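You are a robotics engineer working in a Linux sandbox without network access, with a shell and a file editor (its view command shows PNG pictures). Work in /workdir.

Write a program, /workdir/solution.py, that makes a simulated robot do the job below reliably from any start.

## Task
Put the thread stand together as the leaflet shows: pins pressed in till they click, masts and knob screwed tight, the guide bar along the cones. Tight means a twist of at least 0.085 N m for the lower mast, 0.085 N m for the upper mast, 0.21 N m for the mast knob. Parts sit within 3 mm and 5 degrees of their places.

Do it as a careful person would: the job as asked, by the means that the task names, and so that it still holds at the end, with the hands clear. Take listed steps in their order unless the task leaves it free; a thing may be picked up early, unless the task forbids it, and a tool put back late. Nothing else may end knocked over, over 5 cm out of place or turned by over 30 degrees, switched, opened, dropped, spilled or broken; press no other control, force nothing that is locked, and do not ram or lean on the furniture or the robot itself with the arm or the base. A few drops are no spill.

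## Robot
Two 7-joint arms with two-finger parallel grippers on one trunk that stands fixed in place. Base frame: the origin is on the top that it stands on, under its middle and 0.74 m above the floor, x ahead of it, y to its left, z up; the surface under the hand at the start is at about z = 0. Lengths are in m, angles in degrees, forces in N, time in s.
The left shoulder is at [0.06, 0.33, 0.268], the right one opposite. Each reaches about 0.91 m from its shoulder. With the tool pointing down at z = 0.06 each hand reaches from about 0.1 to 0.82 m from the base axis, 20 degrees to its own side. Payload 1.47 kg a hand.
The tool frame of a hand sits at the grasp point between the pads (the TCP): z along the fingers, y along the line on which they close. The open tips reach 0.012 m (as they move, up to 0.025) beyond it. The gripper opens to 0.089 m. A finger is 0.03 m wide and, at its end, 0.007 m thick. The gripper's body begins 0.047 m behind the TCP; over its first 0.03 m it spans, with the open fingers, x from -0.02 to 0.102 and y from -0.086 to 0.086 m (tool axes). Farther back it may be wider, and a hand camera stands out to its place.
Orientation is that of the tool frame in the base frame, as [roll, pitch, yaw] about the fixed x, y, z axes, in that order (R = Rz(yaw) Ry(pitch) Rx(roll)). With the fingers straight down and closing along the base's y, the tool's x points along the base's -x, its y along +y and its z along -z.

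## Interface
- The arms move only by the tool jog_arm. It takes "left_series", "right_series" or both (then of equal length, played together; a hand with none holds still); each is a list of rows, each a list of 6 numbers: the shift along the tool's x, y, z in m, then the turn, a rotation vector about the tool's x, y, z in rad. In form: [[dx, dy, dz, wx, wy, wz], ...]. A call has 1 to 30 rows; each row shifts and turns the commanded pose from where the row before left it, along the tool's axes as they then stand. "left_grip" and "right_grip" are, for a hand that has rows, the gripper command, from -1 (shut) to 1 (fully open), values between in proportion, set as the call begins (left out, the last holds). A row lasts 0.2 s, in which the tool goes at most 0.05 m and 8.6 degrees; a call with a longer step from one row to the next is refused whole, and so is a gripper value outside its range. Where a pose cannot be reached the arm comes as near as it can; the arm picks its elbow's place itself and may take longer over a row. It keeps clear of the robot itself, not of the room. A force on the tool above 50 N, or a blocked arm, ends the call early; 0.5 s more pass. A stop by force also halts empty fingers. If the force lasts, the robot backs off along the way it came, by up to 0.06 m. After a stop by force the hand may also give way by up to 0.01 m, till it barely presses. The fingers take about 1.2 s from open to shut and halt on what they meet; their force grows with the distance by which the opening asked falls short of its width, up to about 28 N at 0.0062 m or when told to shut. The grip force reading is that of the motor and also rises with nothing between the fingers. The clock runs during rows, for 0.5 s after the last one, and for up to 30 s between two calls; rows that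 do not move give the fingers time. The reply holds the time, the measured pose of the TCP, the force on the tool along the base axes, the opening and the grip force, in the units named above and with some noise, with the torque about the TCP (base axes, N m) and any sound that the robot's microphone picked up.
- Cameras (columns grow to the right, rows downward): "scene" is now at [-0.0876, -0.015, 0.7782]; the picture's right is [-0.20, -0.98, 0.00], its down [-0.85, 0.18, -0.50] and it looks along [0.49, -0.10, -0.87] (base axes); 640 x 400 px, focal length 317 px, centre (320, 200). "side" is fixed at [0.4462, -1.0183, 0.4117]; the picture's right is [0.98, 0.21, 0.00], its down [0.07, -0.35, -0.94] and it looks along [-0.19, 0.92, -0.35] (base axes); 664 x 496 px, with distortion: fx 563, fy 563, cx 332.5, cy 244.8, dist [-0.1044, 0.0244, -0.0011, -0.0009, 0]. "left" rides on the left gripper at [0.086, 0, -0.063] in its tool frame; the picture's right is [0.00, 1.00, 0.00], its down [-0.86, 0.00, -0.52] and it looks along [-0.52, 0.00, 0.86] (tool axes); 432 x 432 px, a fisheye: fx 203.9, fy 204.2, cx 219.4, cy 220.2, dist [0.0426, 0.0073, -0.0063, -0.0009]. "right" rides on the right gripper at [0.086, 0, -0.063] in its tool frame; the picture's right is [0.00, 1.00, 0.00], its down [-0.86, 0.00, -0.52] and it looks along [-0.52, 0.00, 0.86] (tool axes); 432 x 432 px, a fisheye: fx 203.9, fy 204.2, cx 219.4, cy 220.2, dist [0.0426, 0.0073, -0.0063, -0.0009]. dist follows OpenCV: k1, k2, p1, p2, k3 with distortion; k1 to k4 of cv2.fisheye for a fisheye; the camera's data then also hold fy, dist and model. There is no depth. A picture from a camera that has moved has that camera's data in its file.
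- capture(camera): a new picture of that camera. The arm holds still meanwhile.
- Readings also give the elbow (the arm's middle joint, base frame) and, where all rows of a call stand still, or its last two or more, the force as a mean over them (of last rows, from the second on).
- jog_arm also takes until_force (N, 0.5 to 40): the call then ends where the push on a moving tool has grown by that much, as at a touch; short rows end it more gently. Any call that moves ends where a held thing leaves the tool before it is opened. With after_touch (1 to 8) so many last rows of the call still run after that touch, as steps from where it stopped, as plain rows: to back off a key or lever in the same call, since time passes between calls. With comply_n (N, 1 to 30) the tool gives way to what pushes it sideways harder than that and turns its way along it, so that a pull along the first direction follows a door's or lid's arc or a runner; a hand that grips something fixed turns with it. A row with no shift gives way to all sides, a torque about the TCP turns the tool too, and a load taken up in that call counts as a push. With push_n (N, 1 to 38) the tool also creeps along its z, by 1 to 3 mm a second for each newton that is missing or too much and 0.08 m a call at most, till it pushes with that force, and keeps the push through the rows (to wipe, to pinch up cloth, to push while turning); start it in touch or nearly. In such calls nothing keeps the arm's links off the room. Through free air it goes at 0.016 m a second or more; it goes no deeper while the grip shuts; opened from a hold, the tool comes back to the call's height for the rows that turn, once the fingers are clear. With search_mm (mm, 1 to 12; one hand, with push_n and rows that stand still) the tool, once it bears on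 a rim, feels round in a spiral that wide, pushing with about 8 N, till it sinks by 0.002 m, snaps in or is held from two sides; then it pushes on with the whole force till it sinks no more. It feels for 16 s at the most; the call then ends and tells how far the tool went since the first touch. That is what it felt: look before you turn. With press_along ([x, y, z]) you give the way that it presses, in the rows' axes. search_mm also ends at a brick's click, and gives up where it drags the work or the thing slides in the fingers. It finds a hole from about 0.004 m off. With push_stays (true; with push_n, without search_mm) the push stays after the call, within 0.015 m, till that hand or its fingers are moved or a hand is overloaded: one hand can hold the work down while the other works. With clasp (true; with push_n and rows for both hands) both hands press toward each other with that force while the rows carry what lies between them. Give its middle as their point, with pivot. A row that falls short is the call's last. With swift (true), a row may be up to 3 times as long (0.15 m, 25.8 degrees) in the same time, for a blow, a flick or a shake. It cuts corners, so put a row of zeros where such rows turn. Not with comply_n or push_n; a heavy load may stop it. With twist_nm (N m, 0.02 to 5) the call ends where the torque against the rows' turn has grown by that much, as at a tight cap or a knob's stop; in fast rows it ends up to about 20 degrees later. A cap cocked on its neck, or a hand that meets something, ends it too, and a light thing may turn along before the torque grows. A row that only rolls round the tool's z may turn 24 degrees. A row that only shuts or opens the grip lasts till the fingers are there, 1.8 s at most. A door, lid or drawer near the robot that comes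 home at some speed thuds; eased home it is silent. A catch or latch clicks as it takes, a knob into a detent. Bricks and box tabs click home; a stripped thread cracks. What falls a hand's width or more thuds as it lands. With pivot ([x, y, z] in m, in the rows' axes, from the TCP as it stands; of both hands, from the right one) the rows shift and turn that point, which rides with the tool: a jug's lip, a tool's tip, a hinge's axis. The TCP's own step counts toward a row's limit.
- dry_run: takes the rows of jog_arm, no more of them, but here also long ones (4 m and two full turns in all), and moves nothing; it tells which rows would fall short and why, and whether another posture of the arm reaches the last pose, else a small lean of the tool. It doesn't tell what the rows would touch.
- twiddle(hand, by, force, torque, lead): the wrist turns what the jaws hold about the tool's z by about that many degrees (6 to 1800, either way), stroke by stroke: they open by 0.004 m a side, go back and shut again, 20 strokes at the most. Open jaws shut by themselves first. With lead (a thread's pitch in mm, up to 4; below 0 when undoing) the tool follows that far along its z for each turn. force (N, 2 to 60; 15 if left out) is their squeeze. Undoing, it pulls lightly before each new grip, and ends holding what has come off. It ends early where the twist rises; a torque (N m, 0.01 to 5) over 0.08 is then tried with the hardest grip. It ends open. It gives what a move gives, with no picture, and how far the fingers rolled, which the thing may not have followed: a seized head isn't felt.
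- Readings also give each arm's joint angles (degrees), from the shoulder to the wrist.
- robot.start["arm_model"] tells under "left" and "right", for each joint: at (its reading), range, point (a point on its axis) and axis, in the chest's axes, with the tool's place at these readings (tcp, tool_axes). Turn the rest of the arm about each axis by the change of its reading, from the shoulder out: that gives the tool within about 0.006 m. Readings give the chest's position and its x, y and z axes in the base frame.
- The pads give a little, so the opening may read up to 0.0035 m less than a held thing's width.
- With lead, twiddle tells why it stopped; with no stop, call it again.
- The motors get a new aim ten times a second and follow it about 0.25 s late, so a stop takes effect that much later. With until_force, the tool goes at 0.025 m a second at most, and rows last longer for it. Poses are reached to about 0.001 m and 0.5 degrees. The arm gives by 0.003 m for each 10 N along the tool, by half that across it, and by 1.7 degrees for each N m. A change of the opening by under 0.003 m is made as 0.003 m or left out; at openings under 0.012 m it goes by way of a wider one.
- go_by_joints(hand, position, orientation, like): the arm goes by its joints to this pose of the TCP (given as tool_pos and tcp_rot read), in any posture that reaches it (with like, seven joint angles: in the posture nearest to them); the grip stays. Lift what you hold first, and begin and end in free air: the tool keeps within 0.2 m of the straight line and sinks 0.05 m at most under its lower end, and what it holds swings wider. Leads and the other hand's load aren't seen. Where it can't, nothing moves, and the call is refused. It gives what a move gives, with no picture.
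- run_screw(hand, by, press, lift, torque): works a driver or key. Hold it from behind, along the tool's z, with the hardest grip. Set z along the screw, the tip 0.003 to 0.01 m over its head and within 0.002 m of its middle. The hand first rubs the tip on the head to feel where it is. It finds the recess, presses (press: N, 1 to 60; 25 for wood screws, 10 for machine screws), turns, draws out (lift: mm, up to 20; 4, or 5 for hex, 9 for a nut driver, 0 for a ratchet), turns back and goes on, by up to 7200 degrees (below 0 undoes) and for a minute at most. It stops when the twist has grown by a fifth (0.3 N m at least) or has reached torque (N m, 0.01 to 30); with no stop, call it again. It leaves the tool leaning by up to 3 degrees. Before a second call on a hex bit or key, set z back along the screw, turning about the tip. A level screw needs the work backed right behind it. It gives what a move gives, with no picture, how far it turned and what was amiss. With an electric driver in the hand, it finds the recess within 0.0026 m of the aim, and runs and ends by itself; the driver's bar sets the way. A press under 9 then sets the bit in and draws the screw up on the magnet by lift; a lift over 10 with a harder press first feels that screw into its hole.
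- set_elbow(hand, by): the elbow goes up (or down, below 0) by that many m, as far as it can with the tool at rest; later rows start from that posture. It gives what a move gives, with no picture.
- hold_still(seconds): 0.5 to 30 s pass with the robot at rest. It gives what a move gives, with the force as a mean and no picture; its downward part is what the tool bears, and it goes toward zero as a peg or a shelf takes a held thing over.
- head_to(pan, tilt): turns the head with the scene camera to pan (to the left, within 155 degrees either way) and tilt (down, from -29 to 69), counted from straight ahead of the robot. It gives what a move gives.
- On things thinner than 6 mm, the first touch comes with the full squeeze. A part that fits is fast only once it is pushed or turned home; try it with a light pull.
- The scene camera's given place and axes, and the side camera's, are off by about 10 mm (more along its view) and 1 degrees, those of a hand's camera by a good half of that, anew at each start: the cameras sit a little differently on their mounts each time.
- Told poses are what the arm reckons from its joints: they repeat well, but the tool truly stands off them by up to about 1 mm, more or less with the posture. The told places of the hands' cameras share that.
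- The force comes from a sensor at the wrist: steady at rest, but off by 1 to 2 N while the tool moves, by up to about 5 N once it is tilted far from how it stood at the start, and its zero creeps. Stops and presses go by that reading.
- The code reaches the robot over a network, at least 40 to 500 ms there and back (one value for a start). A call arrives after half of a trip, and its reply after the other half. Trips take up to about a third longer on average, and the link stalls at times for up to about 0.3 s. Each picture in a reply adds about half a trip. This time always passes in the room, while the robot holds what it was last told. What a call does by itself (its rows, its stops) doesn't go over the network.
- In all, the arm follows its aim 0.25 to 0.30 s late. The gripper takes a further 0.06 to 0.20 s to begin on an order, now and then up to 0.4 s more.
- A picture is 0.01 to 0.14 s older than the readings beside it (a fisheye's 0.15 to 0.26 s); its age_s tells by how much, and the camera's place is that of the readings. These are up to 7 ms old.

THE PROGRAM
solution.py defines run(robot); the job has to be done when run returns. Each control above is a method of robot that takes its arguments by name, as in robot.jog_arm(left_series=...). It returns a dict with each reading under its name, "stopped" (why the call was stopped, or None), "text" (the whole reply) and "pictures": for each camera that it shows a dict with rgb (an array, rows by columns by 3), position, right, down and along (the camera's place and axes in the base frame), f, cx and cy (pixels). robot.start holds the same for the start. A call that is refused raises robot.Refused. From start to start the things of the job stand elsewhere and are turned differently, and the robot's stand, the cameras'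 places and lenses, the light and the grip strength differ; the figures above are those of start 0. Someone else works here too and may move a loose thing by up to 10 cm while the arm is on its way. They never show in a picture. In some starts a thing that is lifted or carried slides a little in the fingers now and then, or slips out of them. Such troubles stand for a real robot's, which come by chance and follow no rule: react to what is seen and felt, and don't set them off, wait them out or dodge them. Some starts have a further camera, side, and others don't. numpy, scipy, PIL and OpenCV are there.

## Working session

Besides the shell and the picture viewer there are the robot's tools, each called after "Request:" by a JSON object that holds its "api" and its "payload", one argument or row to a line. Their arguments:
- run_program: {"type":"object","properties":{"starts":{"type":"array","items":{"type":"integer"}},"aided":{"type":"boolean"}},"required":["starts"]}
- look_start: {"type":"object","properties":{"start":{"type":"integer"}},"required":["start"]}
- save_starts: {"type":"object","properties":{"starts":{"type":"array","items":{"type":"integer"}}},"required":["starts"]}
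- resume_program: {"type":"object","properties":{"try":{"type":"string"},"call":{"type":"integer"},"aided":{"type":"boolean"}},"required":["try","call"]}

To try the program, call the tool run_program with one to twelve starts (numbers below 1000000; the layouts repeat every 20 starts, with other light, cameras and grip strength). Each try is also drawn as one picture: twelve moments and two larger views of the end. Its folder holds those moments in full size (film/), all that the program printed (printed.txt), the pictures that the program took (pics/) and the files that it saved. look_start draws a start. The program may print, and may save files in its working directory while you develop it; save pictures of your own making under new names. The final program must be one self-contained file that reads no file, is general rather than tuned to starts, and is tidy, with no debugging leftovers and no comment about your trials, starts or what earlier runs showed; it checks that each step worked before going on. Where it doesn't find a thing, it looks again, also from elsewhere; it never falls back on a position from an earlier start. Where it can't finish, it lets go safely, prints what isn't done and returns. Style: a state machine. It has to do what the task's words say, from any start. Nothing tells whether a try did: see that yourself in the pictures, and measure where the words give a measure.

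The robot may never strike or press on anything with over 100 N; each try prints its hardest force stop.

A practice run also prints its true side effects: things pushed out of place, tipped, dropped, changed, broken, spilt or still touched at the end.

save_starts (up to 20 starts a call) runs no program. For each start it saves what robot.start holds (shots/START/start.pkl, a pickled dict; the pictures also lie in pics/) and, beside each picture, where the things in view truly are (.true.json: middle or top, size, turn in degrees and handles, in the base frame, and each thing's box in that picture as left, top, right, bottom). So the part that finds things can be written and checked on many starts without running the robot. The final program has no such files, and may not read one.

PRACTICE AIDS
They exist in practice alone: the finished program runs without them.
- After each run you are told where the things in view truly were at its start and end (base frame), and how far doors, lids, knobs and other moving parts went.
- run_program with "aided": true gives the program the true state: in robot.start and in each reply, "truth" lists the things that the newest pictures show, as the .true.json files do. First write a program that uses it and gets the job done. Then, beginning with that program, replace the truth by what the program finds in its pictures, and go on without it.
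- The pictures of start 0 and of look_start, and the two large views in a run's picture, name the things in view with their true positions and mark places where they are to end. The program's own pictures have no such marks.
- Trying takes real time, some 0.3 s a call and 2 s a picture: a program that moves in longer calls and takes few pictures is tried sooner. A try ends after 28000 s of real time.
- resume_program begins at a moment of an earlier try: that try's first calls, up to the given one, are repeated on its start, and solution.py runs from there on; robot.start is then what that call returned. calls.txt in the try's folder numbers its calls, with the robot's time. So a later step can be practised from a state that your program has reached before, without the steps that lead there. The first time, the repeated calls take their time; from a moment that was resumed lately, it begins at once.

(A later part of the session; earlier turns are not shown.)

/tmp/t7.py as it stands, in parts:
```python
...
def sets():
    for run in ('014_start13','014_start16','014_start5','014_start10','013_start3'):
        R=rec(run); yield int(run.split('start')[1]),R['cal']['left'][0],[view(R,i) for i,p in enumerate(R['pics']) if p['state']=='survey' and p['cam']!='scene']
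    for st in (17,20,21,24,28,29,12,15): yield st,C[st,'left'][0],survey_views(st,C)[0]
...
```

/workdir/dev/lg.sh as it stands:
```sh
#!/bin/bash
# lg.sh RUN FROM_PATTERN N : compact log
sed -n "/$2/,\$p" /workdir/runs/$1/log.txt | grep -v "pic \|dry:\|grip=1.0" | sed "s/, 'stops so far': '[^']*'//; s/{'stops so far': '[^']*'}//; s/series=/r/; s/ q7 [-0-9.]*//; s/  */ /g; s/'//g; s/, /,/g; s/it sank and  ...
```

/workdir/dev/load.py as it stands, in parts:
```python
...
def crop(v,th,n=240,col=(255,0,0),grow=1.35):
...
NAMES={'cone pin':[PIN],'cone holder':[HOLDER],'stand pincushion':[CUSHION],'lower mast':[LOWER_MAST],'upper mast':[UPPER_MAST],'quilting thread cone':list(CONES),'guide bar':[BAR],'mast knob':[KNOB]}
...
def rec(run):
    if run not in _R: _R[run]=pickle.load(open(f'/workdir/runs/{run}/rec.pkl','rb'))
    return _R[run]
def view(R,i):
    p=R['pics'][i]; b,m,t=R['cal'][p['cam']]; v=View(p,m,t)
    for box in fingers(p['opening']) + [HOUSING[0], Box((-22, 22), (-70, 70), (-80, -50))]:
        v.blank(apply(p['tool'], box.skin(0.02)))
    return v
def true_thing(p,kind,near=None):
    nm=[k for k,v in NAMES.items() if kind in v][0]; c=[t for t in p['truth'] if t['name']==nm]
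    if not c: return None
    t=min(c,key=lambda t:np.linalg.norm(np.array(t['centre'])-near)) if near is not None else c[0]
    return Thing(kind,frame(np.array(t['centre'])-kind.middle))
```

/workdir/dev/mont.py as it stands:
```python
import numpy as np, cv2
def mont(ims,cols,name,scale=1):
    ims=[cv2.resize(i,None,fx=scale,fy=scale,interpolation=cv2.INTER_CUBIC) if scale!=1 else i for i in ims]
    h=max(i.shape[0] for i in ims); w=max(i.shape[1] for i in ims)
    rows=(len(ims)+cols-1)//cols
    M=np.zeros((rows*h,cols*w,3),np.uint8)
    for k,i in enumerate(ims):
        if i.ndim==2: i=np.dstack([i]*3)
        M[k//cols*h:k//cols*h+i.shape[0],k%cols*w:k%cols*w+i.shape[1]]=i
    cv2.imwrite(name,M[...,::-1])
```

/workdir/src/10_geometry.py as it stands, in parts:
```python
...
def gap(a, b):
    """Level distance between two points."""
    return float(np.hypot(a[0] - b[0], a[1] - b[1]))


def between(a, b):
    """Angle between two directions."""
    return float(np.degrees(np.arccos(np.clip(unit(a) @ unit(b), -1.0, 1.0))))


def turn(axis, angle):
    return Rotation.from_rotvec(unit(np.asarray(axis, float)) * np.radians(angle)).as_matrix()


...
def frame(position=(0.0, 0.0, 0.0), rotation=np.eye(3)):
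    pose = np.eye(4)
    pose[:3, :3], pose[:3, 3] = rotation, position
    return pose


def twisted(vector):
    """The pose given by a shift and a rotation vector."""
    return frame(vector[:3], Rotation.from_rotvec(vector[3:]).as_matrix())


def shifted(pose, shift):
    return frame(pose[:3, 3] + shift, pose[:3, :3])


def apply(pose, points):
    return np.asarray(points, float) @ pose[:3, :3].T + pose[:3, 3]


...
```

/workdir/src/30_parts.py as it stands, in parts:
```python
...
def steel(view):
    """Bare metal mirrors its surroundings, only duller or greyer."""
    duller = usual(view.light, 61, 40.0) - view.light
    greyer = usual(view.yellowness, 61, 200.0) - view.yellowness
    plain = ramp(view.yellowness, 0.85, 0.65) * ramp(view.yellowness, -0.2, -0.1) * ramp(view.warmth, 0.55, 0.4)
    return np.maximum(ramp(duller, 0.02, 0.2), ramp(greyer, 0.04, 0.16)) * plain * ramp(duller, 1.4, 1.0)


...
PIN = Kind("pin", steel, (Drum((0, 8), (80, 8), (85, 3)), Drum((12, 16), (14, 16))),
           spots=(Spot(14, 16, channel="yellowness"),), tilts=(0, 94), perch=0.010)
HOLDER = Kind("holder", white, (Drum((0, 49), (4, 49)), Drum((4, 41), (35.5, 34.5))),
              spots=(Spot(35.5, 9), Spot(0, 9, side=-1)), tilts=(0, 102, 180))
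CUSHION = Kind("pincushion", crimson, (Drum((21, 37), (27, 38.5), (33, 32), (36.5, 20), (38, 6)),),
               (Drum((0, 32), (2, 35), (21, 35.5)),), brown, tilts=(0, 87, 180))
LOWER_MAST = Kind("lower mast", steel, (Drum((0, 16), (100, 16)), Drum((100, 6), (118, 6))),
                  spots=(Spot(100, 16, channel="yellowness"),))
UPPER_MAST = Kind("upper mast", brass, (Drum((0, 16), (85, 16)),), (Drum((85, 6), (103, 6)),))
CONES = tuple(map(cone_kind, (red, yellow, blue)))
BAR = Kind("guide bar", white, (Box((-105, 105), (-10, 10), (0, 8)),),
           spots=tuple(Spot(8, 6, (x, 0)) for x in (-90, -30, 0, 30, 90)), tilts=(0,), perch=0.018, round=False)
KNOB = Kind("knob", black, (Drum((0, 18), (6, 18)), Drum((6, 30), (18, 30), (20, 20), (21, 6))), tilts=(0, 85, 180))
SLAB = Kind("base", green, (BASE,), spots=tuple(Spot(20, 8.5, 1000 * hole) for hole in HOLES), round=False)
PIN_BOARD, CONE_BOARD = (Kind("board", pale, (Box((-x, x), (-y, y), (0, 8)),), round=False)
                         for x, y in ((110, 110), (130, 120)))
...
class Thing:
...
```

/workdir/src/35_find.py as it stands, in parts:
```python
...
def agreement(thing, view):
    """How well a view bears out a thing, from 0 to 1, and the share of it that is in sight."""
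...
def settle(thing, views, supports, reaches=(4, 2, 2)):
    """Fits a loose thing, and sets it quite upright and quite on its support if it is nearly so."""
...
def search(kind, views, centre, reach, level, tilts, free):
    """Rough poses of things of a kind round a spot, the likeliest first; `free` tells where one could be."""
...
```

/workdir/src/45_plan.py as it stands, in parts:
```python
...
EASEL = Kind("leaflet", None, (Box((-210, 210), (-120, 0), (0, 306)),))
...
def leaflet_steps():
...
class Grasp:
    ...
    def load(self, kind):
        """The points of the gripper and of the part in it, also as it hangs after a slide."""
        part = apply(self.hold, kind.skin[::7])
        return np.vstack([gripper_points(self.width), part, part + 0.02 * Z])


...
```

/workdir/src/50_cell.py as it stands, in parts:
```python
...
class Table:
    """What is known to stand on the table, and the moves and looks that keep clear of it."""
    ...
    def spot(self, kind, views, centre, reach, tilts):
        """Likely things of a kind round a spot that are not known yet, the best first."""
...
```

Request:
{"api": "run_program", "payload": {
  "starts": [10,16]
}}

```text
start 10: the program ran to its end; ended at 146 s after 71 calls; force stops 0; side effects: none; picture: runs/016_start10/film.png
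truly, at the start (base frame, m): thread stand base middle [0.272, -0.011, 0.017], turned -88.0 degrees; cone holder middle [0.131, 0.418, 0.018], turned 10.0 degrees; quilting thread cone middle [0.405, -0.192, 0.058], turned 126.0 degrees; cone holder middle [0.304, 0.306, 0.026], turned 104.0 degrees; quilting thread cone middle [0.389, -0.42, 0.058], turned -115.0 degrees; cone holder middle [0.219, 0.183, 0.026], turned -88.0 degrees; quilting thread cone middle [0.478, -0.281, 0.05], turned -94.0 degrees; stand pincushion middle [0.294, 0.209, 0.027], turned 23.0 degrees; guide bar middle [0.227, -0.302, 0.022], turned -88.0 degrees; cone pin middle [0.357, 0.327, 0.053], turned -88.0 degrees; cone pin middle [0.359, 0.262, 0.053], turned -88.0 degrees; cone pin middle [0.361, 0.197, 0.053], turned -88.0 degrees; lower mast middle [0.295, -0.215, 0.067], turned -88.0 degrees; upper mast middle [0.3, -0.385, 0.06], turned -88.0 degrees; mast knob middle [0.275, -0.344, 0.019], turned -174.0 degrees; thread stand leaflet middle [0.523, 0.118, 0.133], turned -88.0 degrees
truly, at the end (base frame, m): thread stand base middle [0.272, -0.011, 0.017], turned -88.0 degrees; cone holder middle [0.131, 0.418, 0.018], turned 10.0 degrees; quilting thread cone middle [0.405, -0.192, 0.058], turned 126.0 degrees; cone holder middle [0.304, 0.306, 0.026], turned 104.0 degrees; quilting thread cone middle [0.389, -0.42, 0.058], turned -115.0 degrees; cone holder middle [0.219, 0.183, 0.026], turned -88.0 degrees; quilting thread cone middle [0.478, -0.281, 0.05], turned -94.0 degrees; stand pincushion middle [0.294, 0.209, 0.027], turned 23.0 degrees; guide bar middle [0.227, -0.302, 0.022], turned -88.0 degrees; cone pin middle [0.357, 0.327, 0.053], turned -88.0 degrees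; cone pin middle [0.359, 0.262, 0.053], turned -88.0 degrees; cone pin middle [0.361, 0.197, 0.053], turned -88.0 degrees; lower mast middle [0.295, -0.215, 0.067], turned -88.0 degrees; upper mast middle [0.3, -0.385, 0.06], turned -88.0 degrees; mast knob middle [0.275, -0.344, 0.019], turned -174.0 degrees; cone board middle [0.315, -0.299, 0.011], turned -88.0 degrees
sim 145 real 172 cpu 1

start 16: the program ran to its end; ended at 172 s after 72 calls; force stops 0; side effects: none; picture: runs/016_start16/film.png
truly, at the start (base frame, m): thread stand base middle [0.259, 0.134, 0.017], turned -103.0 degrees; cone holder middle [0.18, 0.467, 0.018], turned 179.0 degrees; quilting thread cone middle [0.34, -0.162, 0.058], turned -168.0 degrees; cone holder middle [0.284, 0.405, 0.026], turned -103.0 degrees; quilting thread cone middle [0.299, -0.291, 0.058], turned -71.0 degrees; cone holder middle [0.256, 0.334, 0.026], turned -103.0 degrees; quilting thread cone middle [0.35, -0.069, 0.058], turned 6.0 degrees; stand pincushion middle [0.344, 0.374, 0.027], turned -147.0 degrees; guide bar middle [0.144, -0.138, 0.022], turned -103.0 degrees; cone pin middle [0.425, 0.44, 0.053], turned -103.0 degrees; cone pin middle [0.41, 0.377, 0.053], turned -103.0 degrees; cone pin middle [0.396, 0.313, 0.053], turned -103.0 degrees; lower mast middle [0.231, -0.07, 0.067], turned -103.0 degrees; upper mast middle [0.193, -0.236, 0.06], turned -103.0 degrees; mast knob middle [0.204, -0.188, 0.019], turned -163.0 degrees; thread stand leaflet middle [0.552, 0.064, 0.133], turned -105.0 degrees
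truly, at the end (base frame, m): thread stand base middle [0.259, 0.134, 0.017], turned -103.0 degrees; cone holder middle [0.18, 0.467, 0.018], turned 179.0 degrees; quilting thread cone middle [0.34, -0.162, 0.058], turned -168.0 degrees; cone holder middle [0.284, 0.405, 0.026], turned -103.0 degrees; quilting thread cone middle [0.299, -0.291, 0.058], turned -71.0 degrees; cone holder middle [0.256, 0.334, 0.026], turned -103.0 degrees; quilting thread cone middle [0.35, -0.069, 0.058], turned 6.0 degrees; stand pincushion middle [0.344, 0.374, 0.027], turned -147.0 degrees; guide bar middle [0.144, -0.138, 0.022], turned -103.0 degrees; cone pin middle [0.425, 0.44, 0.053], turned -103.0 degrees; cone pin middle [0.41, 0.377, 0.053], turned -103.0 degrees; cone pin middle [0.396, 0.313, 0.053], turned -103.0 degrees; lower mast middle [0.231, -0.07, 0.067], turned -103.0 degrees; upper mast middle [0.193, -0.236, 0.06], turned -103.0 degrees; mast knob middle [0.204, -0.188, 0.019], turned -163.0 degrees; pin board middle [0.342, 0.392, 0.011], turned -103.0 degrees
sim 172 real 218 cpu 1
```

```bash
cd /workdir; grep elbow runs/016_start1*/log.txt | cut -c1-330; cat > /tmp/ik.py <<'E'
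exec(open('/workdir/dev/load.py').read())
def fk(m,chest,q):
    T=chest.copy(); P=[];A=[]
    for p,a,d in zip(m['point'],m['axis'],np.array(q)-m['at']):
        p=np.array(p);P.append(apply(T,p));A.append(T[:3,:3]@a)
        R=turn(a,d); T=T@frame(p-R@p,R)
    return np.array(P),np.array(A),T@frame(m['tcp'],np.array(m['tool_axes']).T)
def follow(m,chest,q,goal,W,q0=None,k=0):
    for _ in range(3):
        P,A,T=fk(m,chest,q)
        e=np.r_[goal[:3,3]-T[:3,3],Rotation.from_matrix(goal[:3,:3]@T[:3,:3].T).as_rotvec()]
        J=np.vstack([np.cross(A,T[:3,3]-P).T,A.T])*W
        Ji=J.T@np.linalg.inv(J@J.T+1e-5*np.eye(6))
        q=q+np.degrees(W*(Ji@e))
    return q
for st in (10,16):
    data,M,cp,ca=pickle.load(open(f'/workdir/runs/016_start{st}/ik.pkl','rb')); chest=frame(cp,np.array(ca).T)
    for d in data:
        m=M[d['arm']]
        if d['rows'] is None: continue
        q=np.array(d['q0'],float); T=d['p0']
        for r in d['rows']:
            T=T@twisted(r); q=follow(m,chest,q,T,np.ones(7))
        P,A,TT=fk(m,chest,d['q1']); Pp=fk(m,chest,q)[0]
        if st==10 or d['arm']=='left': print(d['arm'][0],len(d['rows']),'slant %2.0f'%between(T[:3,2],-Z),np.round(d['q1']).astype(int),'pred-true',np.round(q-d['q1']).astype(int),'elbow',np.round(1000*(Pp[3]-P[3])).astype(int),'wr',np.round(1000*(Pp[4]-P[4])).astype(int),'ez %.2f'%P[3][2])
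E
python3 /tmp/ik.py
```

```text
runs/016_start10/log.txt:  53.0 elbow [-25.4, -84.0, -18.8, 167.1, 11.0, 55.1, 44.2] [-58.6, -77.6, -0.9, 164.1, 44.3, 70.9, 16.4] 82]
runs/016_start10/log.txt:  83.4 elbow [-59.3, -39.0, 18.4, 129.9, 11.7, 88.0, -11.2] [-48.4, -37.5, 11.5, 130.4, 7.0, 86.7, -5.6] 19]
runs/016_start10/log.txt: 115.3 elbow [15.8, -74.0, -20.1, 162.0, -60.9, 60.9, 39.3] [-10.1, -69.0, -6.4, 165.0, -38.4, 42.4, 22.9]  1.7, 131.5, 1.3, 83.6, -1.7]
runs/016_start10/log.txt:right_elbow: [-0.0059, -0.2231, 0.538]
runs/016_start10/log.txt: 142.0 elbow [42.9, -47.3, -5.7, 137.5, -3.9, 89.3, 53.5] [42.9, -47.3, -5.8, 137.5, -3.9, 89.2, 53.5]  1.7, 131.5, 1.3, 83.7, -1.7]
runs/016_start10/log.txt:right_elbow: [-0.0059, -0.2231, 0.538]
runs/016_start16/log.txt:  55.9 elbow [1.6, -88.0, 25.4, 174.1, 94.4, 80.0, -49.3] [40.4, -75.2, 8.9, 174.4, 78.7, 41.3, -47.3] ]
runs/016_start16/log.txt:  85.5 elbow [-44.1, -23.2, 93.5, 96.5, -5.3, 91.8, -40.3] [-51.4, -11.9, 108.4, 96.1, -15.4, 93.7, -31.5]  0.5511]
runs/016_start16/log.txt: 135.2 elbow [-39.9, 7.6, 29.4, 107.0, 43.4, 119.5, -131.2] [-39.8, 7.6, 29.4, 106.9, 43.4, 119.5, -131.1] , 142.3, 123.4, -51.7, 128.8, 67.2]
runs/016_start16/log.txt:right_elbow: [-0.0877, -0.582, 0.327]
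runs/016_start16/log.txt: 166.2 elbow [-31.9, -17.9, 13.2, 133.2, 60.6, 108.3, -126.6] [-31.9, -18.0, 13.2, 133.2, 60.5, 108.3, -126.5]  142.2, 123.4, -51.7, 128.8, 67.2]
runs/016_start16/log.txt:right_elbow: [-0.088, -0.5811, 0.3271]
r 15 slant  0 [  6 -30  -3 127  -1  82 -52] pred-true [0 0 1 0 0 0 0] elbow [0 1 0] wr [ 0  1 -2] ez 0.55
r 13 slant 70 [ -2  26 -12  81  26 141  -5] pred-true [0 0 0 0 0 0 0] elbow [ 1  0 -1] wr [ 1 -1 -1] ez 0.51
r 18 slant 30 [ 52  25  13  66 -31 104  66] pred-true [ 1  0 -1  0  0  0  0] elbow [-1  2 -1] wr [-1  2 -1] ez 0.51
r 15 slant 50 [ 63 -60 -13 162 -10  27 -24] pred-true [-1  0  1  0  2  0 -2] elbow [-4  3  1] wr [-1  1  0] ez 0.46
r 14 slant  0 [52 10 -1 88  0 82 56] pred-true [ 1  0 -1  0  0  0  0] elbow [-1 -1  0] wr [-2  0  1] ez 0.55
r 20 slant  0 [  55  -24  -14  121   -6   82 -101] pred-true [-1  0  1  0  1  0  0] elbow [-1  3  1] wr [1 1 0] ez 0.56
r 30 slant 49 [-23 -85 -17 167   9  56  41] pred-true [0 0 0 0 0 0 0] elbow [ 0  1 -1] wr [-1  0 -1] ez 0.34
r 1 slant 50 [-25 -84 -19 167  11  55  44] pred-true [0 0 0 0 0 0 0] elbow [ 0  1 -1] wr [0 1 0] ez 0.35
r 21 slant  0 [-59 -33  88  87  34  93 -29] pred-true [-1 -3 -2 -1  3  2 -2] elbow [-4 10 -8] wr [-1  3  0] ez 0.51
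r 17 slant 30 [-70 -68  53 128  22  89  30] pred-true [0 0 0 0 0 0 0] elbow [-1 -1  1] wr [ 0  1 -1] ez 0.40
r 8 slant  0 [-61 -48  68 102  44  98  19] pred-true [0 0 0 0 0 0 0] elbow [ 0 -1  1] wr [ 1 -2  2] ez 0.48
r 16 slant 50 [-28 -24  44 120  48 120 -74] pred-true [0 0 0 0 0 0 0] elbow [-1  1  0] wr [-1  2  1] ez 0.55
r 11 slant 30 [-53 -34  34 123  -8 103 -47] pred-true [1 0 0 0 0 0 0] elbow [-1 -2  0] wr [ 0  0 -2] ez 0.53
r 14 slant  0 [-50 -60  64  93  56 110  35] pred-true [-3 -5 -3 -1  4  4 -2] elbow [  4  15 -18] wr [0 3 1] ez 0.43
r 15 slant  0 [-59 -39  18 130  12  88 -11] pred-true [0 0 1 0 0 0 0] elbow [2 1 0] wr [3 2 0] ez 0.53
r 6 slant  0 [-58 -35   2 132   1  84  -2] pred-true [-1  0  1  0  0  0  0] elbow [3 1 0] wr [2 0 0] ez 0.54
l 21 slant  0 [  8 -21  57 109  18  83  54] pred-true [-1  0  1  0  0  0  0] elbow [-2 -1 -1] wr [-1 -1 -1] ez 0.55
l 4 slant  0 [  5 -17  45 112  12  81  35] pred-true [-1  0  0  0  0  0  0] elbow [-1 -1  0] wr [0 0 0] ez 0.56
l 13 slant  0 [ 16  -7  37 101   4  84 -54] pred-true [-1  0  1  0  0  0  0] elbow [-2  0  0] wr [-1  1  0] ez 0.56
l 11 slant 50 [ 52  26  44  76 -47 127  39] pred-true [-1  1  1  0  0  1  0] elbow [ 2 -1 -1] wr [ 1 -1  1] ez 0.51
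l 12 slant  0 [ 13 -35 -15 127  -9  87  13] pred-true [-2  1  1  0  1  0 -1] elbow [ 2 -5  2] wr [2 0 0] ez 0.54
l 10 slant 70 [  9 -39  22 148 -45 108  38] pred-true [1 1 0 0 0 1 0] elbow [3 2 2] wr [ 1 -1  0] ez 0.53
l 8 slant 50 [ 16 -74 -20 162 -61  61  39] pred-true [-1  0  0  0  1 -1 -1] elbow [-1 -4  1] wr [-1  0  0] ez 0.40
l 12 slant 70 [ 33 -97  60 161  20  49  81] pred-true [-2 -2  1  0  4  1 -3] elbow [ -4 -10 -13] wr [-1 -4 -2] ez 0.26
l 12 slant  0 [ 36 -43  16 133  11  89  23] pred-true [0 0 0 0 0 0 0] elbow [0 0 0] wr [ 0  0 -1] ez 0.52
l 14 slant 30 [ 60 -75  -3 155 -27  82 -60] pred-true [ 1  0  0  0 -1  0  1] elbow [4 1 1] wr [1 0 2] ez 0.40
l 5 slant  0 [ 65 -34 -21 124 -12  89 -66] pred-true [0 0 0 0 0 0 0] elbow [-1 -1  0] wr [-1 -1  0] ez 0.54
l 12 slant  0 [ 55 -12   5 108   1  84  33] pred-true [ 2  0 -2  0  0  0  0] elbow [2 1 0] wr [ 1  1 -1] ez 0.57
l 13 slant 70 [ 68 -41  -8 169  22 -20  71] pred-true [ 1  0  0  0  2  0 -1] elbow [3 0 0] wr [-1 -2  1] ez 0.52
l 12 slant  0 [ 43 -47  -6 138  -4  89  54] pred-true [-4  0  2  0  1  0 -2] elbow [ -7 -11   2] wr [-1 -3  1] ez 0.50
l 12 slant  0 [ 16 -57 -41 128 -34  99  40] pred-true [0 0 0 0 0 0 0] elbow [ 0  1 -1] wr [ 0  1 -1] ez 0.46
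l 14 slant 70 [-49 -16 -16 131  38 122  73] pred-true [-1  0  1  0  0  0  0] elbow [ 1 -1  0] wr [1 0 1] ez 0.56
l 16 slant  0 [-30 -22   3 121   1  81  16] pred-true [-1  0  1  0  1  0  0] elbow [ 0 -3  0] wr [-1  1 -1] ez 0.56
l 26 slant 70 [  31  -82   12  177   78   43 -135] pred-true [ 14   1  -8   1 -11 -13   6] elbow [48 60  7] wr [ 2  4 -7] ez 0.36
l 30 slant 57 [-37 -54  76 111   3 124  -3] pred-true [0 1 0 0 0 0 1] elbow [2 3 4] wr [0 0 1] ez 0.45
l 6 slant 70 [-38 -52  83 114  -4 127  30] pred-true [ -3 -18  -5   0   4  -1 -17] elbow [-23 -36 -73] wr [ -7  -9 -20] ez 0.45
l 20 slant 30 [-16 -40  20 137  43  86 -24] pred-true [0 0 0 0 0 0 0] elbow [0 2 1] wr [ 0  0 -1] ez 0.52
l 14 slant 70 [-16  26  18  81  19 140  12] pred-true [-1  0  2  0  0  0  1] elbow [0 2 0] wr [ 0  0 -1] ez 0.51
l 30 slant 69 [ -37   11   29  102   39  122 -106] pred-true [-1  0  1  0  0  0  0] elbow [0 1 0] wr [0 1 0] ez 0.55
l 6 slant 70 [ -40    8   29  107   43  120 -131] pred-true [0 0 0 0 0 0 0] elbow [0 0 0] wr [ 0  0 -1] ez 0.55
l 21 slant 30 [-37 -72  40 129  74 117  35] pred-true [ 2  1  0  0 -1 -2  0] elbow [-4  9  6] wr [ 0  2 -1] ez 0.39
l 10 slant  0 [-49 -52  23 135  18  96 -25] pred-true [-1  0  0  0  0  0  0] elbow [ 1 -3 -2] wr [ 0 -3  0] ez 0.48
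l 21 slant  0 [   6  -49   16  134   11   94 -124] pred-true [0 0 0 0 0 0 0] elbow [-1  0  0] wr [0 2 1] ez 0.50
l 20 slant 30 [-34 -83  27 154  43  81 -22] pred-true [0 0 0 0 0 0 0] elbow [-1  1  0] wr [ 0  0 -1] ez 0.35
l 6 slant  0 [-36 -81  38 127  46 121  25] pred-true [0 0 0 0 0 0 0] elbow [0 0 0] wr [0 2 0] ez 0.36
l 12 slant 50 [-27 -37  45 127  58 121 -29] pred-true [ 0 -1  0  0  0  0  0] elbow [-2 -2 -2] wr [-1 -1  1] ez 0.52
l 20 slant 70 [ -32  -18   13  133   61  108 -127] pred-true [-1  0  1  0  0  0  0] elbow [ 2 -1  0] wr [ 2 -2 -1] ez 0.56
l 25 slant  0 [-79 -37  17 132  10  84 -11] pred-true [ 1  0 -1  0 -1  0  1] elbow [-4  2  1] wr [0 1 1] ez 0.53
```

```bash
cd /workdir; cat > /tmp/k1.py <<'E'
exec(open('/workdir/dev/load.py').read())
R=rec('015_start16')
idx=[i for i,p in enumerate(R['pics']) if p['step']=='knob' and p['state']=='find'][:3]
V=[view(R,i) for i in idx]; print(idx)
t=true_thing(R['pics'][idx[0]],KNOB)
sup=[Thing(SLAB,R['base']),Thing(PIN_BOARD,R['boards'][0]),Thing(CONE_BOARD,R['boards'][1])]
up=settle(t,V,sup); print(up.score,up.centre*1000,up.tilt,[agreement(up,v) for v in V])
rough=list(search(KNOB,V,t.centre,0.05,0.004,KNOB.tilts,lambda t:True))
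F=sorted([settle(r,V,sup,(8,4,2,2)) for r in rough],key=lambda t:-t.score)
for f in F[:6]: print(round(f.score,2),f.centre*1000,round(f.tilt),np.round([agreement(f,v)[0] for v in V],2))
ly=[f for f in F if f.lying][0]
ims=[crop(v,th,200,grow=1.8) for th in (up,ly) for v in V]
ims2=[crop(v,Thing(KNOB,shifted(up.pose,0*Z)),200,col=(0,0,0),grow=1.8) for v in V]
cv2.imwrite('/tmp/a.png',np.vstack([np.hstack(ims[:3]),np.hstack(ims[3:]),np.hstack(ims2)])[...,::-1])
E
python3 /tmp/k1.py
```

```text
[70, 71, 72]
0.7139244999345523 [ 204.09 -187.09   18.5 ] 0.00011459665254114654 [(0.793064296245575, 1.0), (0.5874955654144287, 1.0), (0.7613142132759094, 1.0)]
0.78 [ 203.87 -187.     23.45] 82 [0.89 0.75 0.79]
0.78 [ 203.62 -186.05   23.6 ] 95 [0.9  0.7  0.81]
0.75 [ 204.74 -186.25   23.46] 82 [0.86 0.66 0.82]
0.75 [ 204.47 -187.39   23.47] 82 [0.74 0.75 0.86]
0.74 [ 203.88 -187.17   23.6 ] 77 [0.78 0.7  0.84]
0.72 [ 205.   -187.22   23.29] 92 [0.83 0.64 0.79]
```

View /tmp/a.png

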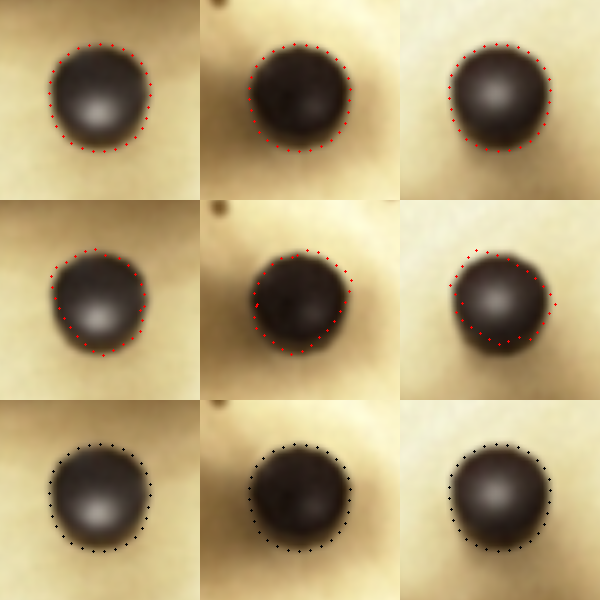

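```bash
cd /workdir && cat > dev/sets.py <<'E'
# recorded three-view looks with truth
exec(open('/workdir/dev/load.py').read())
import os
KINDS={k.name:k for k in (PIN,HOLDER,CUSHION,LOWER_MAST,UPPER_MAST,*CONES,BAR,KNOB)}
class FakeRobot:
    start=pickle.load(open('/workdir/shots/0/start.pkl','rb')); Refused=Exception
def table_at(R,p,but=None):
    t=Table(FakeRobot()); t.base=p.get('base',R['base']); t.leaflet=Thing(EASEL,R['leaflet'])
    t.boards=[Thing(k,b) for k,b in zip((PIN_BOARD,CONE_BOARD),R.get('boards',[]))]
    t.loose=[Thing(KINDS[n],q) for n,q in p.get('loose',[])]; t.fitted=[Thing(KINDS[n],q) for n,q in p.get('fitted',[])]
    return t
def looks(runs):
    steps={s.name:s for s in leaflet_steps()}
    for run in runs:
        R=rec(run); G=[]
        for i,p in enumerate(R['pics']):
            if p['state']!='find' or 'tool' not in p or 'loose' not in p: continue
            if G and G[-1][-1]==i-1 and len(G[-1])<3 and gap(R['pics'][G[-1][0]]['tool'][:3,3],p['tool'][:3,3])<.07: G[-1].append(i)
            else: G.append([i])
        for g in G:
            if len(g)<2: continue
            p=R['pics'][g[0]]; st=steps[p['step']]; point=np.mean([R['pics'][i]['tool'][:3,3] for i in g],axis=0)
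            nm=[k for k,v in NAMES.items() if st.kind in v][0]
            T={tuple(t['centre']):t for i in g for t in R['pics'][i]['truth'] or [] if t['name']==nm}
            tb=table_at(R,p)
            T=[t for t in T.values() if gap(t['centre'],point)<point[2]*.95 and not any(gap(t['centre'],o.centre)<.012 for o in tb.loose+tb.fitted if o.kind.name==st.kind.name or 'cone' in nm and 'cone' in o.kind.name and nm.startswith('q'))]
            yield run,R,g,st,point,T,tb
E
cat > /tmp/e1.py <<'E'
exec(open('/workdir/dev/sets.py').read())
runs=sys.argv[1:]
for run,R,g,st,point,T,tb in looks(runs):
    V=[view(R,i) for i in g]; t0=time.time()
    F=tb.spot(st.kind,V,point,point[2]*.95,st.kind.tilts)
    s='%s %s %-10s h%.2f'%(run[2:].replace('_start','/'),g[0],st.kind.name,point[2])
    s+=' T:'+','.join('%d/z%d'%(t['tilt'],1000*t['centre'][2]) for t in T)
    for f in F[:3]:
        t=min(T,key=lambda t:gap(t['centre'],f.centre),default=None)
        ok=t and gap(t['centre'],f.centre)<.03
        s+=' | %.2f t%d '%(f.score,f.tilt)+(str(np.round(1000*(f.centre-t['centre'])).astype(int).tolist()).replace(' ','') if ok else 'FALSE')
    print(s,'%.0fs'%(time.time()-t0),flush=True)
E
(python3 /tmp/e1.py 015_start0 015_start6 015_start10 > /tmp/o1 2>&1 &  python3 /tmp/e1.py 015_start13 015_start16 015_start19 > /tmp/o2 2>&1; wait); cat /tmp/o1 /tmp/o2
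```

```text
5/0 51 yellow cone h0.17 T:95/z22 | 0.85 t95 [-1,-1,2] 3s
5/0 60 blue cone  h0.29 T:95/z22 | 0.84 t94 [0,-1,3] 4s
5/0 63 blue cone  h0.19 T:95/z22 | 0.87 t94 [-1,-1,-1] 5s
5/6 25 pin        h0.16 T:2/z59,2/z55,1/z52 | 0.74 t0 [0,0,1] | 0.69 t1 [0,0,2] | 0.58 t0 [0,0,3] 8s
5/6 28 pin        h0.16 T:2/z55,1/z52 | 0.69 t1 [0,0,3] 8s
5/6 37 pin        h0.17 T:3/z58 | 0.60 t0 [0,1,4] 8s
5/6 40 pin        h0.16 T:3/z58 | 0.60 t0 [0,0,4] 8s
5/6 44 pin        h0.16 T:1/z60,2/z52 | 0.63 t0 [1,-1,2] | 0.61 t0 [2,0,1] 8s
5/6 53 pin        h0.16 T:23/z138 8s
5/6 56 pin        h0.26 T:23/z138 | 0.62 t90 FALSE 8s
5/6 59 pin        h0.26 T:23/z138 9s
5/6 62 pin        h0.26 T:23/z138,93/z6 | 0.58 t92 [3,-1,1] | 0.57 t92 FALSE 8s
5/6 65 pin        h0.17 T:93/z6 | 0.64 t94 [0,0,2] 5s
5/6 69 pin        h0.17 T:93/z6 | 0.67 t95 [-1,2,3] | 0.56 t89 FALSE | 0.55 t91 FALSE 5s
5/6 74 pin        h0.17 T:93/z6 | 0.69 t93 [-1,0,0] 8s
5/6 79 pin        h0.16 T:93/z6,4/z53 | 0.66 t92 [1,1,1] 6s
5/6 84 pin        h0.16 T:3/z69,98/z37 | 0.58 t0 FALSE 9s
5/6 87 pin        h0.16 T:98/z37,4/z53 | 0.57 t0 [1,-1,0] 8s
5/10 59 knob       h0.17 T:0/z19 | 0.83 t0 [0,0,0] 1s
5/13 42 holder     h0.17 T:0/z26 | 0.92 t0 [0,0,0] 8s
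5/13 53 holder     h0.17 T:0/z26 | 0.91 t0 [0,0,0] 8s
5/13 64 holder     h0.17 T:0/z26 | 0.92 t0 [0,0,0] 7s
5/16 32 holder     h0.16 T:0/z18 | 0.71 t0 [2,0,0] 4s
5/16 35 holder     h0.16 T:0/z18 | 0.91 t0 [1,0,0] 4s
5/16 70 knob       h0.16 T:0/z19 | 0.78 t83 [0,0,4] 1s
5/16 81 knob       h0.26 T: 5s
5/16 84 knob       h0.26 T: 6s
5/16 87 knob       h0.26 T: 5s
5/16 90 knob       h0.26 T: 5s
5/16 93 knob       h0.26 T: 4s
5/16 96 knob       h0.26 T: 4s
5/16 99 knob       h0.26 T: 4s
5/16 102 knob       h0.26 T: 0s
5/16 105 knob       h0.26 T:83/z14 | 0.64 t85 [2,0,1] 1s
5/16 108 knob       h0.16 T:83/z14 | 0.56 t175 [1,-1,-3] 1s
5/16 112 knob       h0.16 T:83/z14 | 0.58 t84 [0,0,1] 1s
5/19 39 pin        h0.17 T:100/z11 | 0.72 t99 [1,1,0] 5s
5/19 48 pin        h0.17 T:104/z21 7s
5/19 51 pin        h0.26 T:104/z21 | 0.59 t91 FALSE | 0.57 t89 FALSE 8s
5/19 54 pin        h0.16 T:104/z21 | 0.61 t102 [-1,0,1] 9s
5/19 57 pin        h0.26 T:104/z21 | 0.57 t99 [-1,-1,2] 8s
5/19 60 pin        h0.16 T:104/z21 8s
5/19 65 pin        h0.16 T:104/z21 | 0.64 t100 [0,0,2] 8s
5/19 69 pin        h0.26 T:104/z21 | 0.57 t90 FALSE 8s
5/19 72 pin        h0.26 T:104/z21 | 0.60 t89 FALSE | 0.59 t87 FALSE | 0.56 t88 FALSE 8s
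5/19 75 pin        h0.20 T:104/z21 | 0.64 t90 FALSE | 0.63 t91 FALSE | 0.59 t91 FALSE 8s
5/19 78 pin        h0.16 T: | 0.57 t90 FALSE | 0.55 t89 FALSE 8s
5/19 81 pin        h0.16 T: | 0.64 t0 FALSE | 0.58 t94 FALSE | 0.56 t89 FALSE 8s
5/19 84 pin        h0.21 T: 7s
5/19 87 pin        h0.23 T: | 0.59 t91 FALSE | 0.56 t104 FALSE 8s
5/19 90 pin        h0.22 T: | 0.64 t94 FALSE | 0.62 t91 FALSE | 0.58 t96 FALSE 6s
```

```bash
cd /workdir && cat > /tmp/k2.py <<'E'
exec(open('/workdir/dev/sets.py').read())
want={('015_start6',65),('015_start6',84),('015_start19',39),('015_start19',54),('015_start19',75),('015_start19',90),('015_start19',81)}
rows=[]
for run,R,g,st,point,T,tb in looks(['015_start6','015_start19']):
    if (run,g[0]) not in want: continue
    V=[view(R,i) for i in g]
    F=tb.spot(st.kind,V,point,point[2]*.95,st.kind.tilts)
    f=F[0]
    if (run,g[0])==('015_start6',84): f=Thing(PIN,frame(np.array(T[1]['centre'])-PIN.middle))
    ims=[]
    for v in V:
        im=crop(v,f,170,col=(255,0,0),grow=1.25); ims.append(im)
    for v in V:
        rgb=v.rgb; v.rgb=np.repeat(steel(v)[...,None]*255,3,2).astype(np.float32); ims.append(crop(v,f,170,grow=1.25)); v.rgb=rgb
    rows.append(np.hstack(ims))
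cv2.imwrite('/tmp/a.png',np.vstack(rows)[...,::-1])
E
python3 /tmp/k2.py
```

```text
Traceback (most recent call last):
  File "/tmp/k2.py", line 16, in <module>
    cv2.imwrite('/tmp/a.png',np.vstack(rows)[...,::-1])
                             ~~~~~~~~~^^^^^^
ValueError: all the input array dimensions except for the concatenation axis must match exactly, but along dimension 1, the array at index 0 has size 1020 and the array at index 6 has size 680
```

View /tmp/a.png

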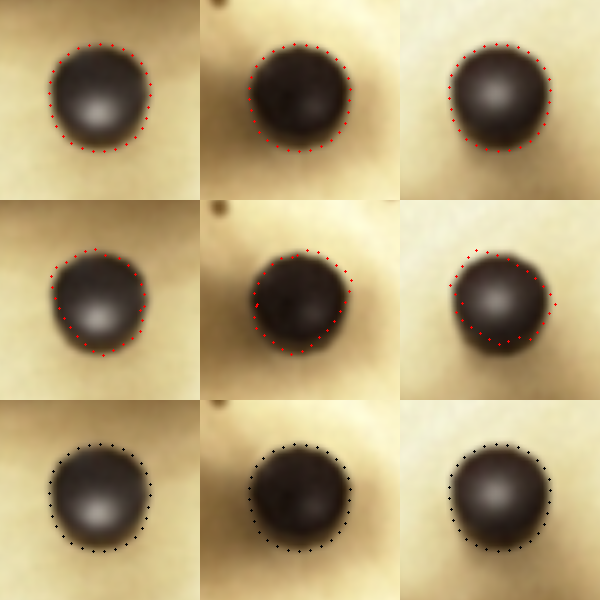

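```bash
cd /workdir && sed -i 's/    rows.append(np.hstack(ims))/    rows.append(np.hstack(ims+[ims[0]*0]*(6-len(ims))))/' /tmp/k2.py && python3 /tmp/k2.py && echo ok
```

```text
ok
```

View /tmp/a.png

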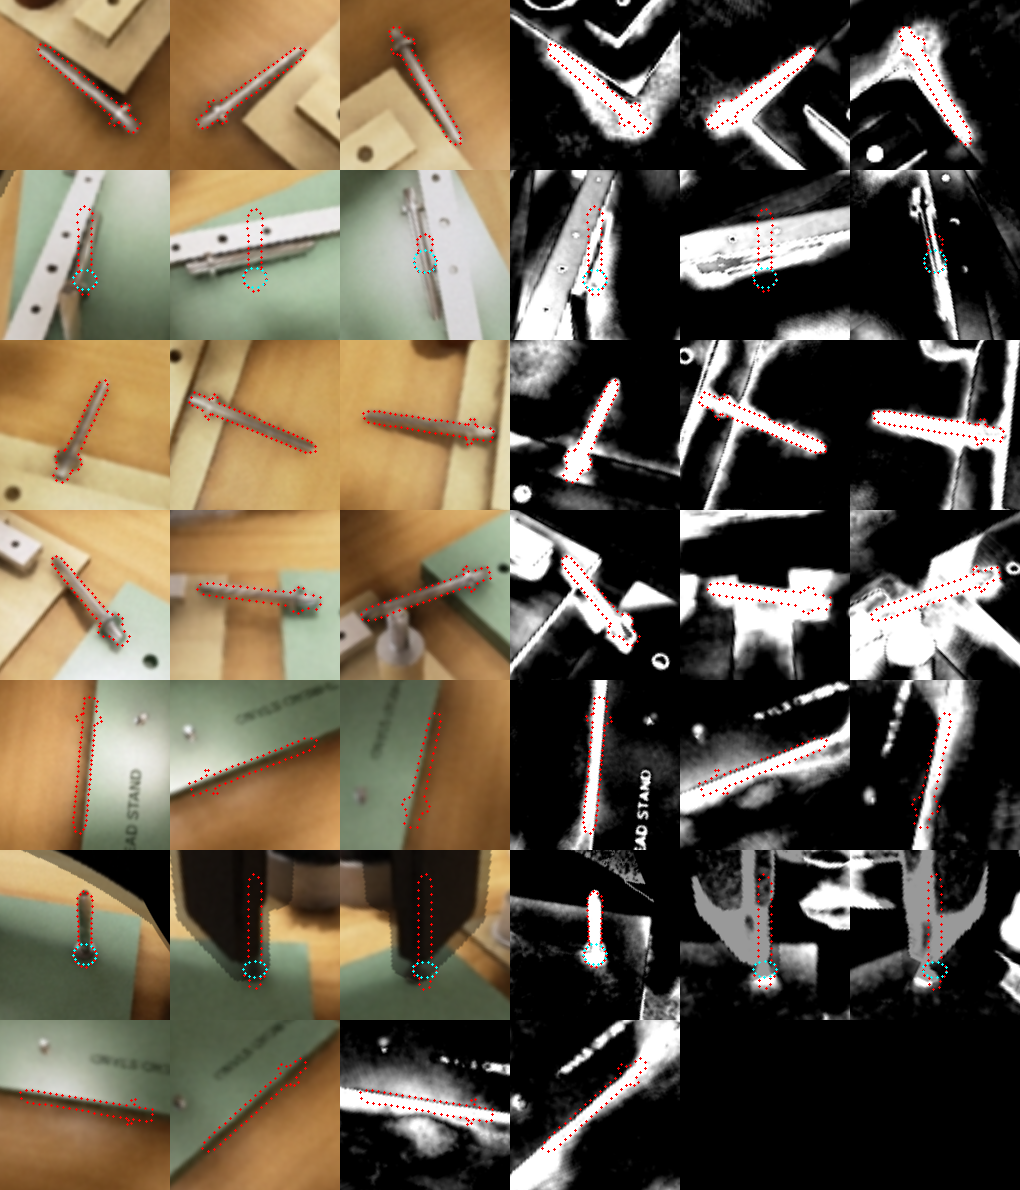

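```bash
cd /workdir && python3 - <<'P'
import pickle
R=pickle.load(open('runs/015_start19/rec.pkl','rb'))
for t in R['pics'][39]['truth']:
    if t['name']=='cone pin' and t['tilt']>50: print(t)
P
grep -h "twi" runs/015_start10/log.txt runs/015_start16/log.txt runs/015_start0/log.txt | sed "s/by=1800 force=25//; s/lead=1//; s/  */ /g" | cut -c1-210; grep -n "NEXT\|FASTEN" runs/015_start10/log.txt | awk '{printf "%s %s %s %s; ", $2,$3,$4,$5}'; grep -n " 30[0-9]\.[0-9] s\| 29[0-9]\.[0-9] s" runs/015_start19/calls.txt
```

```text
{'name': 'cone pin', 'centre': [0.309, 0.249, 0.011], 'size': [0.016, 0.016, 0.085], 'yaw': -112.0, 'tilt': 100, 'foot_top_z': [-0.007, 0.028]}
 495.6 twi l torque=0.2 -> [316.9, -8.5, 99.3] F [0.5, -0.1, 0.0] w 0.0248 q7 -150.8 {'fingers roll': '1030.0', 'strokes': '7'} 
 550.6 twi l torque=0.2 -> [316.1, -9.3, 98.5] F [0.8, 0.1, -0.2] w 0.0248 q7 78.1 {'stopped': 'the twist at the wrist rose to the torque asked for', 'fingers roll': '418.0', 'strokes': '6'} 
 741.1 twi r torque=0.2 -> [316.4, -9.3, 185.2] F [-0.3, 0.0, 1.2] w 0.0245 q7 175.3 {'fingers roll': '1120.0', 'strokes': '7'} 
 785.7 twi r torque=0.2 -> [316.9, -9.1, 184.2] F [-0.2, -0.3, 1.3] w 0.0248 q7 41.1 {'stopped': 'the twist at the wrist rose to the torque asked for', 'fingers roll': '309.0', 'strokes': '5'} 
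 932.3 twi r torque=0.27 -> [315.6, -9.5, 243.5] F [-0.1, -0.3, 2.0] w 0.0445 q7 156.1 {'fingers roll': '1120.0', 'strokes': '7'} 
 997.1 twi r torque=0.27 -> [316.8, -9.0, 240.8] F [-0.3, 0.0, 2.0] w 0.0445 q7 156.0 {'fingers roll': '900.0', 'strokes': '6'} 
1024.5 twi r torque=0.27 -> [316.6, -9.1, 240.2] F [0.0, 0.0, 2.0] w 0.0445 q7 96.3 {'stopped': 'the twist at the wrist rose to the torque asked for', 'fingers roll': '150.0', 'strokes': '3'} 
 559.4 twi l torque=0.2 -> [304.2, 123.8, 100.1] F [0.4, 0.3, 0.0] w 0.0249 q7 -153.1 {'fingers roll': '1020.0', 'strokes': '7'} 
 613.2 twi l torque=0.2 -> [302.9, 125.2, 98.9] F [0.2, 0.2, 0.1] w 0.0249 q7 -51.3 {'stopped': 'the twist at the wrist rose to the torque asked for', 'fingers roll': '413.0', 'strokes': '6'} 
 820.4 twi l torque=0.2 -> [302.4, 123.7, 184.4] F [0.3, 0.0, 0.6] w 0.0244 q7 -175.5 {'fingers roll': '1170.0', 'strokes': '7'} 
 856.5 twi l torque=0.2 -> [302.3, 123.6, 183.1] F [-0.1, 0.0, 0.6] w 0.0249 q7 -74.4 {'stopped': 'the twist at the wrist rose to the torque asked for', 'fingers roll': '264.0', 'strokes': '4'} 
1410.5 twi l torque=0.27 -> [301.7, 123.7, 244.1] F [0.1, 0.2, 0.6] w 0.044 q7 -175.3 {'fingers roll': '1070.0', 'strokes': '7'} 
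1475.2 twi l torque=0.27 -> [302.2, 123.9, 242.9] F [0.1, 0.2, 0.5] w 0.044 q7 -175.2 {'fingers roll': '900.0', 'strokes': '6'} 
1511.2 twi l torque=0.27 -> [302.6, 124.4, 243.1] F [-0.1, 0.4, 0.3] w 0.044 q7 -58.0 {'stopped': 'the twist at the wrist rose to the torque asked for', 'fingers roll': '183.0', 'strokes': '4'} 
 506.1 twi l torque=0.2 -> [297.6, -85.6, 100.2] F [-0.2, -0.1, 0.3] w 0.0248 q7 -166.4 {'fingers roll': '1040.0', 'strokes': '7'} 
 552.7 twi l torque=0.2 -> [297.4, -85.0, 98.8] F [-0.5, -0.1, 0.5] w 0.0248 q7 1.8 {'stopped': 'the twist at the wrist rose to the torque asked for', 'fingers roll': '386.0', 'strokes': '5'} 
112.9 NEXT call 44; 170.3 FASTEN left pin; 178.3 NEXT left pin; 202.0 FASTEN middle pin; 210.1 NEXT middle pin; 236.9 FASTEN right pin; 245.1 NEXT right pin; 270.7 NEXT left holder; 297.6 NEXT middle holder; 328.2 NEXT right holder; 392.1 NEXT pincushion call; 432.4 FASTEN lower mast; 554.0 NEXT lower mast; 585.4 NEXT red cone; 620.7 NEXT yellow cone; 649.9 NEXT blue cone; 675.8 FASTEN upper mast; 789.0 NEXT upper mast; 815.5 NEXT guide bar; 864.5 FASTEN knob call; NEXT knob call 249; 124:124 291.4 s jog_arm
125:125 291.8 s capture
126:126 295.7 s jog_arm
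127:127 302.6 s jog_arm
128:128 307.8 s jog_arm
129:129 309.1 s jog_arm
130:130 309.5 s dry_run
```

```bash
cd /workdir && dev/lg.sh 015_start10 "NEXT right holder" 75 175 | grep -v "PLAN\|PICK\|CARRY\|FIT \|CHECK\|grip=\|twi\|FASTEN"
```

```text
 328.2 NEXT right holder call 122
 328.2 plan left lean 0 slant 0 roll 27->31 w 38.5 cost 0.07 cpu 1.4
 333.8 fit: pincushion 0.94 at [294.5,209.4,27.0] tilt 0 ERR [0.5,0.4,-0.0] truetilt 0 moved [0.2,0.3,0.0]
 333.8 fit: pincushion 0.94 at [294.5,209.4,27.0] tilt 0 ERR [0.5,0.4,-0.0] truetilt 0 moved [0.1,0.2,0.0]
 338.2 jog l force=6.0 r10 -> [295.2,209.0,44.6] F [0.3,-0.2,0.2] w 0.0581 
 345.1 fit: pincushion 0.70 at [314.3,-91.4,88.1] tilt 1 ERR [0.3,-0.4,1.1] truetilt 0 moved [0.1,-0.1,1.2]
 345.1 LOCATE pincushion call 130
 360.0 base [272.2,-10.9] 91.6
 367.5 fit: pincushion 0.67 at [314.5,-91.7,86.0] tilt 0 ERR [0.5,0.3,1.0] truetilt 1 moved [0.1,-0.1,1.7]
 371.2 jog l force=3.0 r13 -> [314.4,-91.4,61.6] F [0.4,0.0,-0.1] w 0.0388 {stopped: row 12 (left): touch} foot 25.9
 388.7 jog l mm=5 n=9 along=3 r5 -> [314.7,-91.2,55.8] F [-3.1,2.2,10.6] w 0.0388 {the left too: [0.0004,0.0009,-0.0054]} foot 20.1
 392.1 fit: pincushion 0.88 at [314.6,-90.9,39.3] tilt 0 ERR [-0.4,0.1,0.3] truetilt 0 moved [0.2,0.8,0.3]
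 392.1 NEXT pincushion call 143
 392.1 plan left lean 0 slant 0 roll -22->-21 w 16.0 cost 0.00 cpu 0.5
 396.9 fit: lower mast 0.62 at [295.2,-214.1,67.0] tilt 0 ERR [0.2,0.9,0.0] truetilt 0 moved [0.7,1.0,0.0]
 396.9 fit: lower mast 0.63 at [295.2,-214.4,67.0] tilt 0 ERR [0.2,0.6,0.0] truetilt 0 moved [0.5,0.8,0.0]
 403.0 jog l force=6.0 r18 -> [295.4,-214.4,86.6] F [0.2,0.0,0.0] w 0.034 
 409.7 fit: lower mast 0.58 at [318.1,-10.3,132.8] tilt 1 ERR [0.1,0.7,0.8] truetilt 1 moved [0.3,-0.3,1.0]
 413.2 jog l force=3.0 r13 -> [317.0,-9.9,111.3] F [0.5,-0.2,-0.3] w 0.016 {stopped: row 11 (left): touch} foot 33.7
 431.1 jog l mm=5 n=9 along=3 r5 -> [316.9,-7.4,102.6] F [-9.0,-8.9,10.3] w 0.016 {the left too: [-0.0001,0.0016,-0.0003]} foot 25.0
 432.4 jog l force=6.0 r3 -> [316.8,-7.7,102.5] F [0.0,-0.5,0.4] w 0.016 {stopped: row 3 (left): touch} foot 24.9
 554.0 fit: lower mast 0.71 at [316.5,-8.7,79.5] tilt 0 ERR [-0.5,0.3,0.5] truetilt 0 moved [-0.7,0.9,0.5]
 554.0 NEXT lower mast call 159
 554.0 plan left lean 0 slant 0 roll -31->-33 w 49.3 cost 0.17 cpu 0.5
 560.6 fit: red cone 0.95 at [405.3,-190.6,57.5] tilt 0 ERR [0.3,1.4,-0.5] truetilt 0 moved [0.6,1.2,0.0]
 560.6 fit: red cone 0.96 at [405.3,-190.6,57.5] tilt 0 ERR [0.3,1.4,-0.5] truetilt 0 moved [0.5,1.1,0.0]
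 566.7 jog l force=6.0 r17 -> [405.2,-190.2,70.5] F [0.8,0.3,-0.1] w 0.0677 
 574.2 fit: red cone 0.97 at [233.0,72.4,182.1] tilt 1 ERR [0.0,-0.6,1.1] truetilt 0 moved [-0.1,-1.5,1.6]
 578.1 jog l force=3.0 r13 -> [234.8,74.4,146.3] F [0.7,0.3,-1.0] w 0.0493 foot 85.4
 582.2 jog l force=6.0 r16 -> [235.5,75.0,88.5] F [0.4,0.7,0.3] w 0.0493 {stopped: row 16 (left): touch} foot 27.6
 585.4 fit: red cone 0.92 at [235.3,73.5,76.9] tilt 0 ERR [0.3,-0.5,0.9] truetilt 1 moved [0.5,0.4,1.4]
 585.4 NEXT red cone call 172
 591.8 plan right lean 0 slant 0 roll -13->-14 w 49.3 cost 0.17 cpu 0.5
 595.7 fit: yellow cone 0.83 at [387.6,-419.7,57.5] tilt 0 ERR [-1.4,0.3,-0.5] truetilt 0 moved [-0.7,0.6,0.0]
 595.7 fit: yellow cone 0.83 at [387.6,-419.7,57.5] tilt 0 ERR [-1.4,0.3,-0.5] truetilt 0 moved [-0.6,0.5,0.0]
 601.6 jog r force=6.0 r16 -> [387.7,-419.2,70.9] F [-0.1,0.2,1.1] w 0.0666 
 609.1 fit: yellow cone 0.86 at [239.0,-10.2,184.2] tilt 1 ERR [0.0,-0.2,1.2] truetilt 0 moved [0.9,1.2,1.6]
 613.5 jog r force=3.0 r15 -> [236.1,-12.7,146.2] F [-0.1,0.0,0.4] w 0.0496 foot 84.9
 617.6 jog r force=6.0 r16 -> [236.1,-12.5,89.2] F [0.7,1.1,0.6] w 0.0496 {stopped: row 16 (right): touch} foot 27.9
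```

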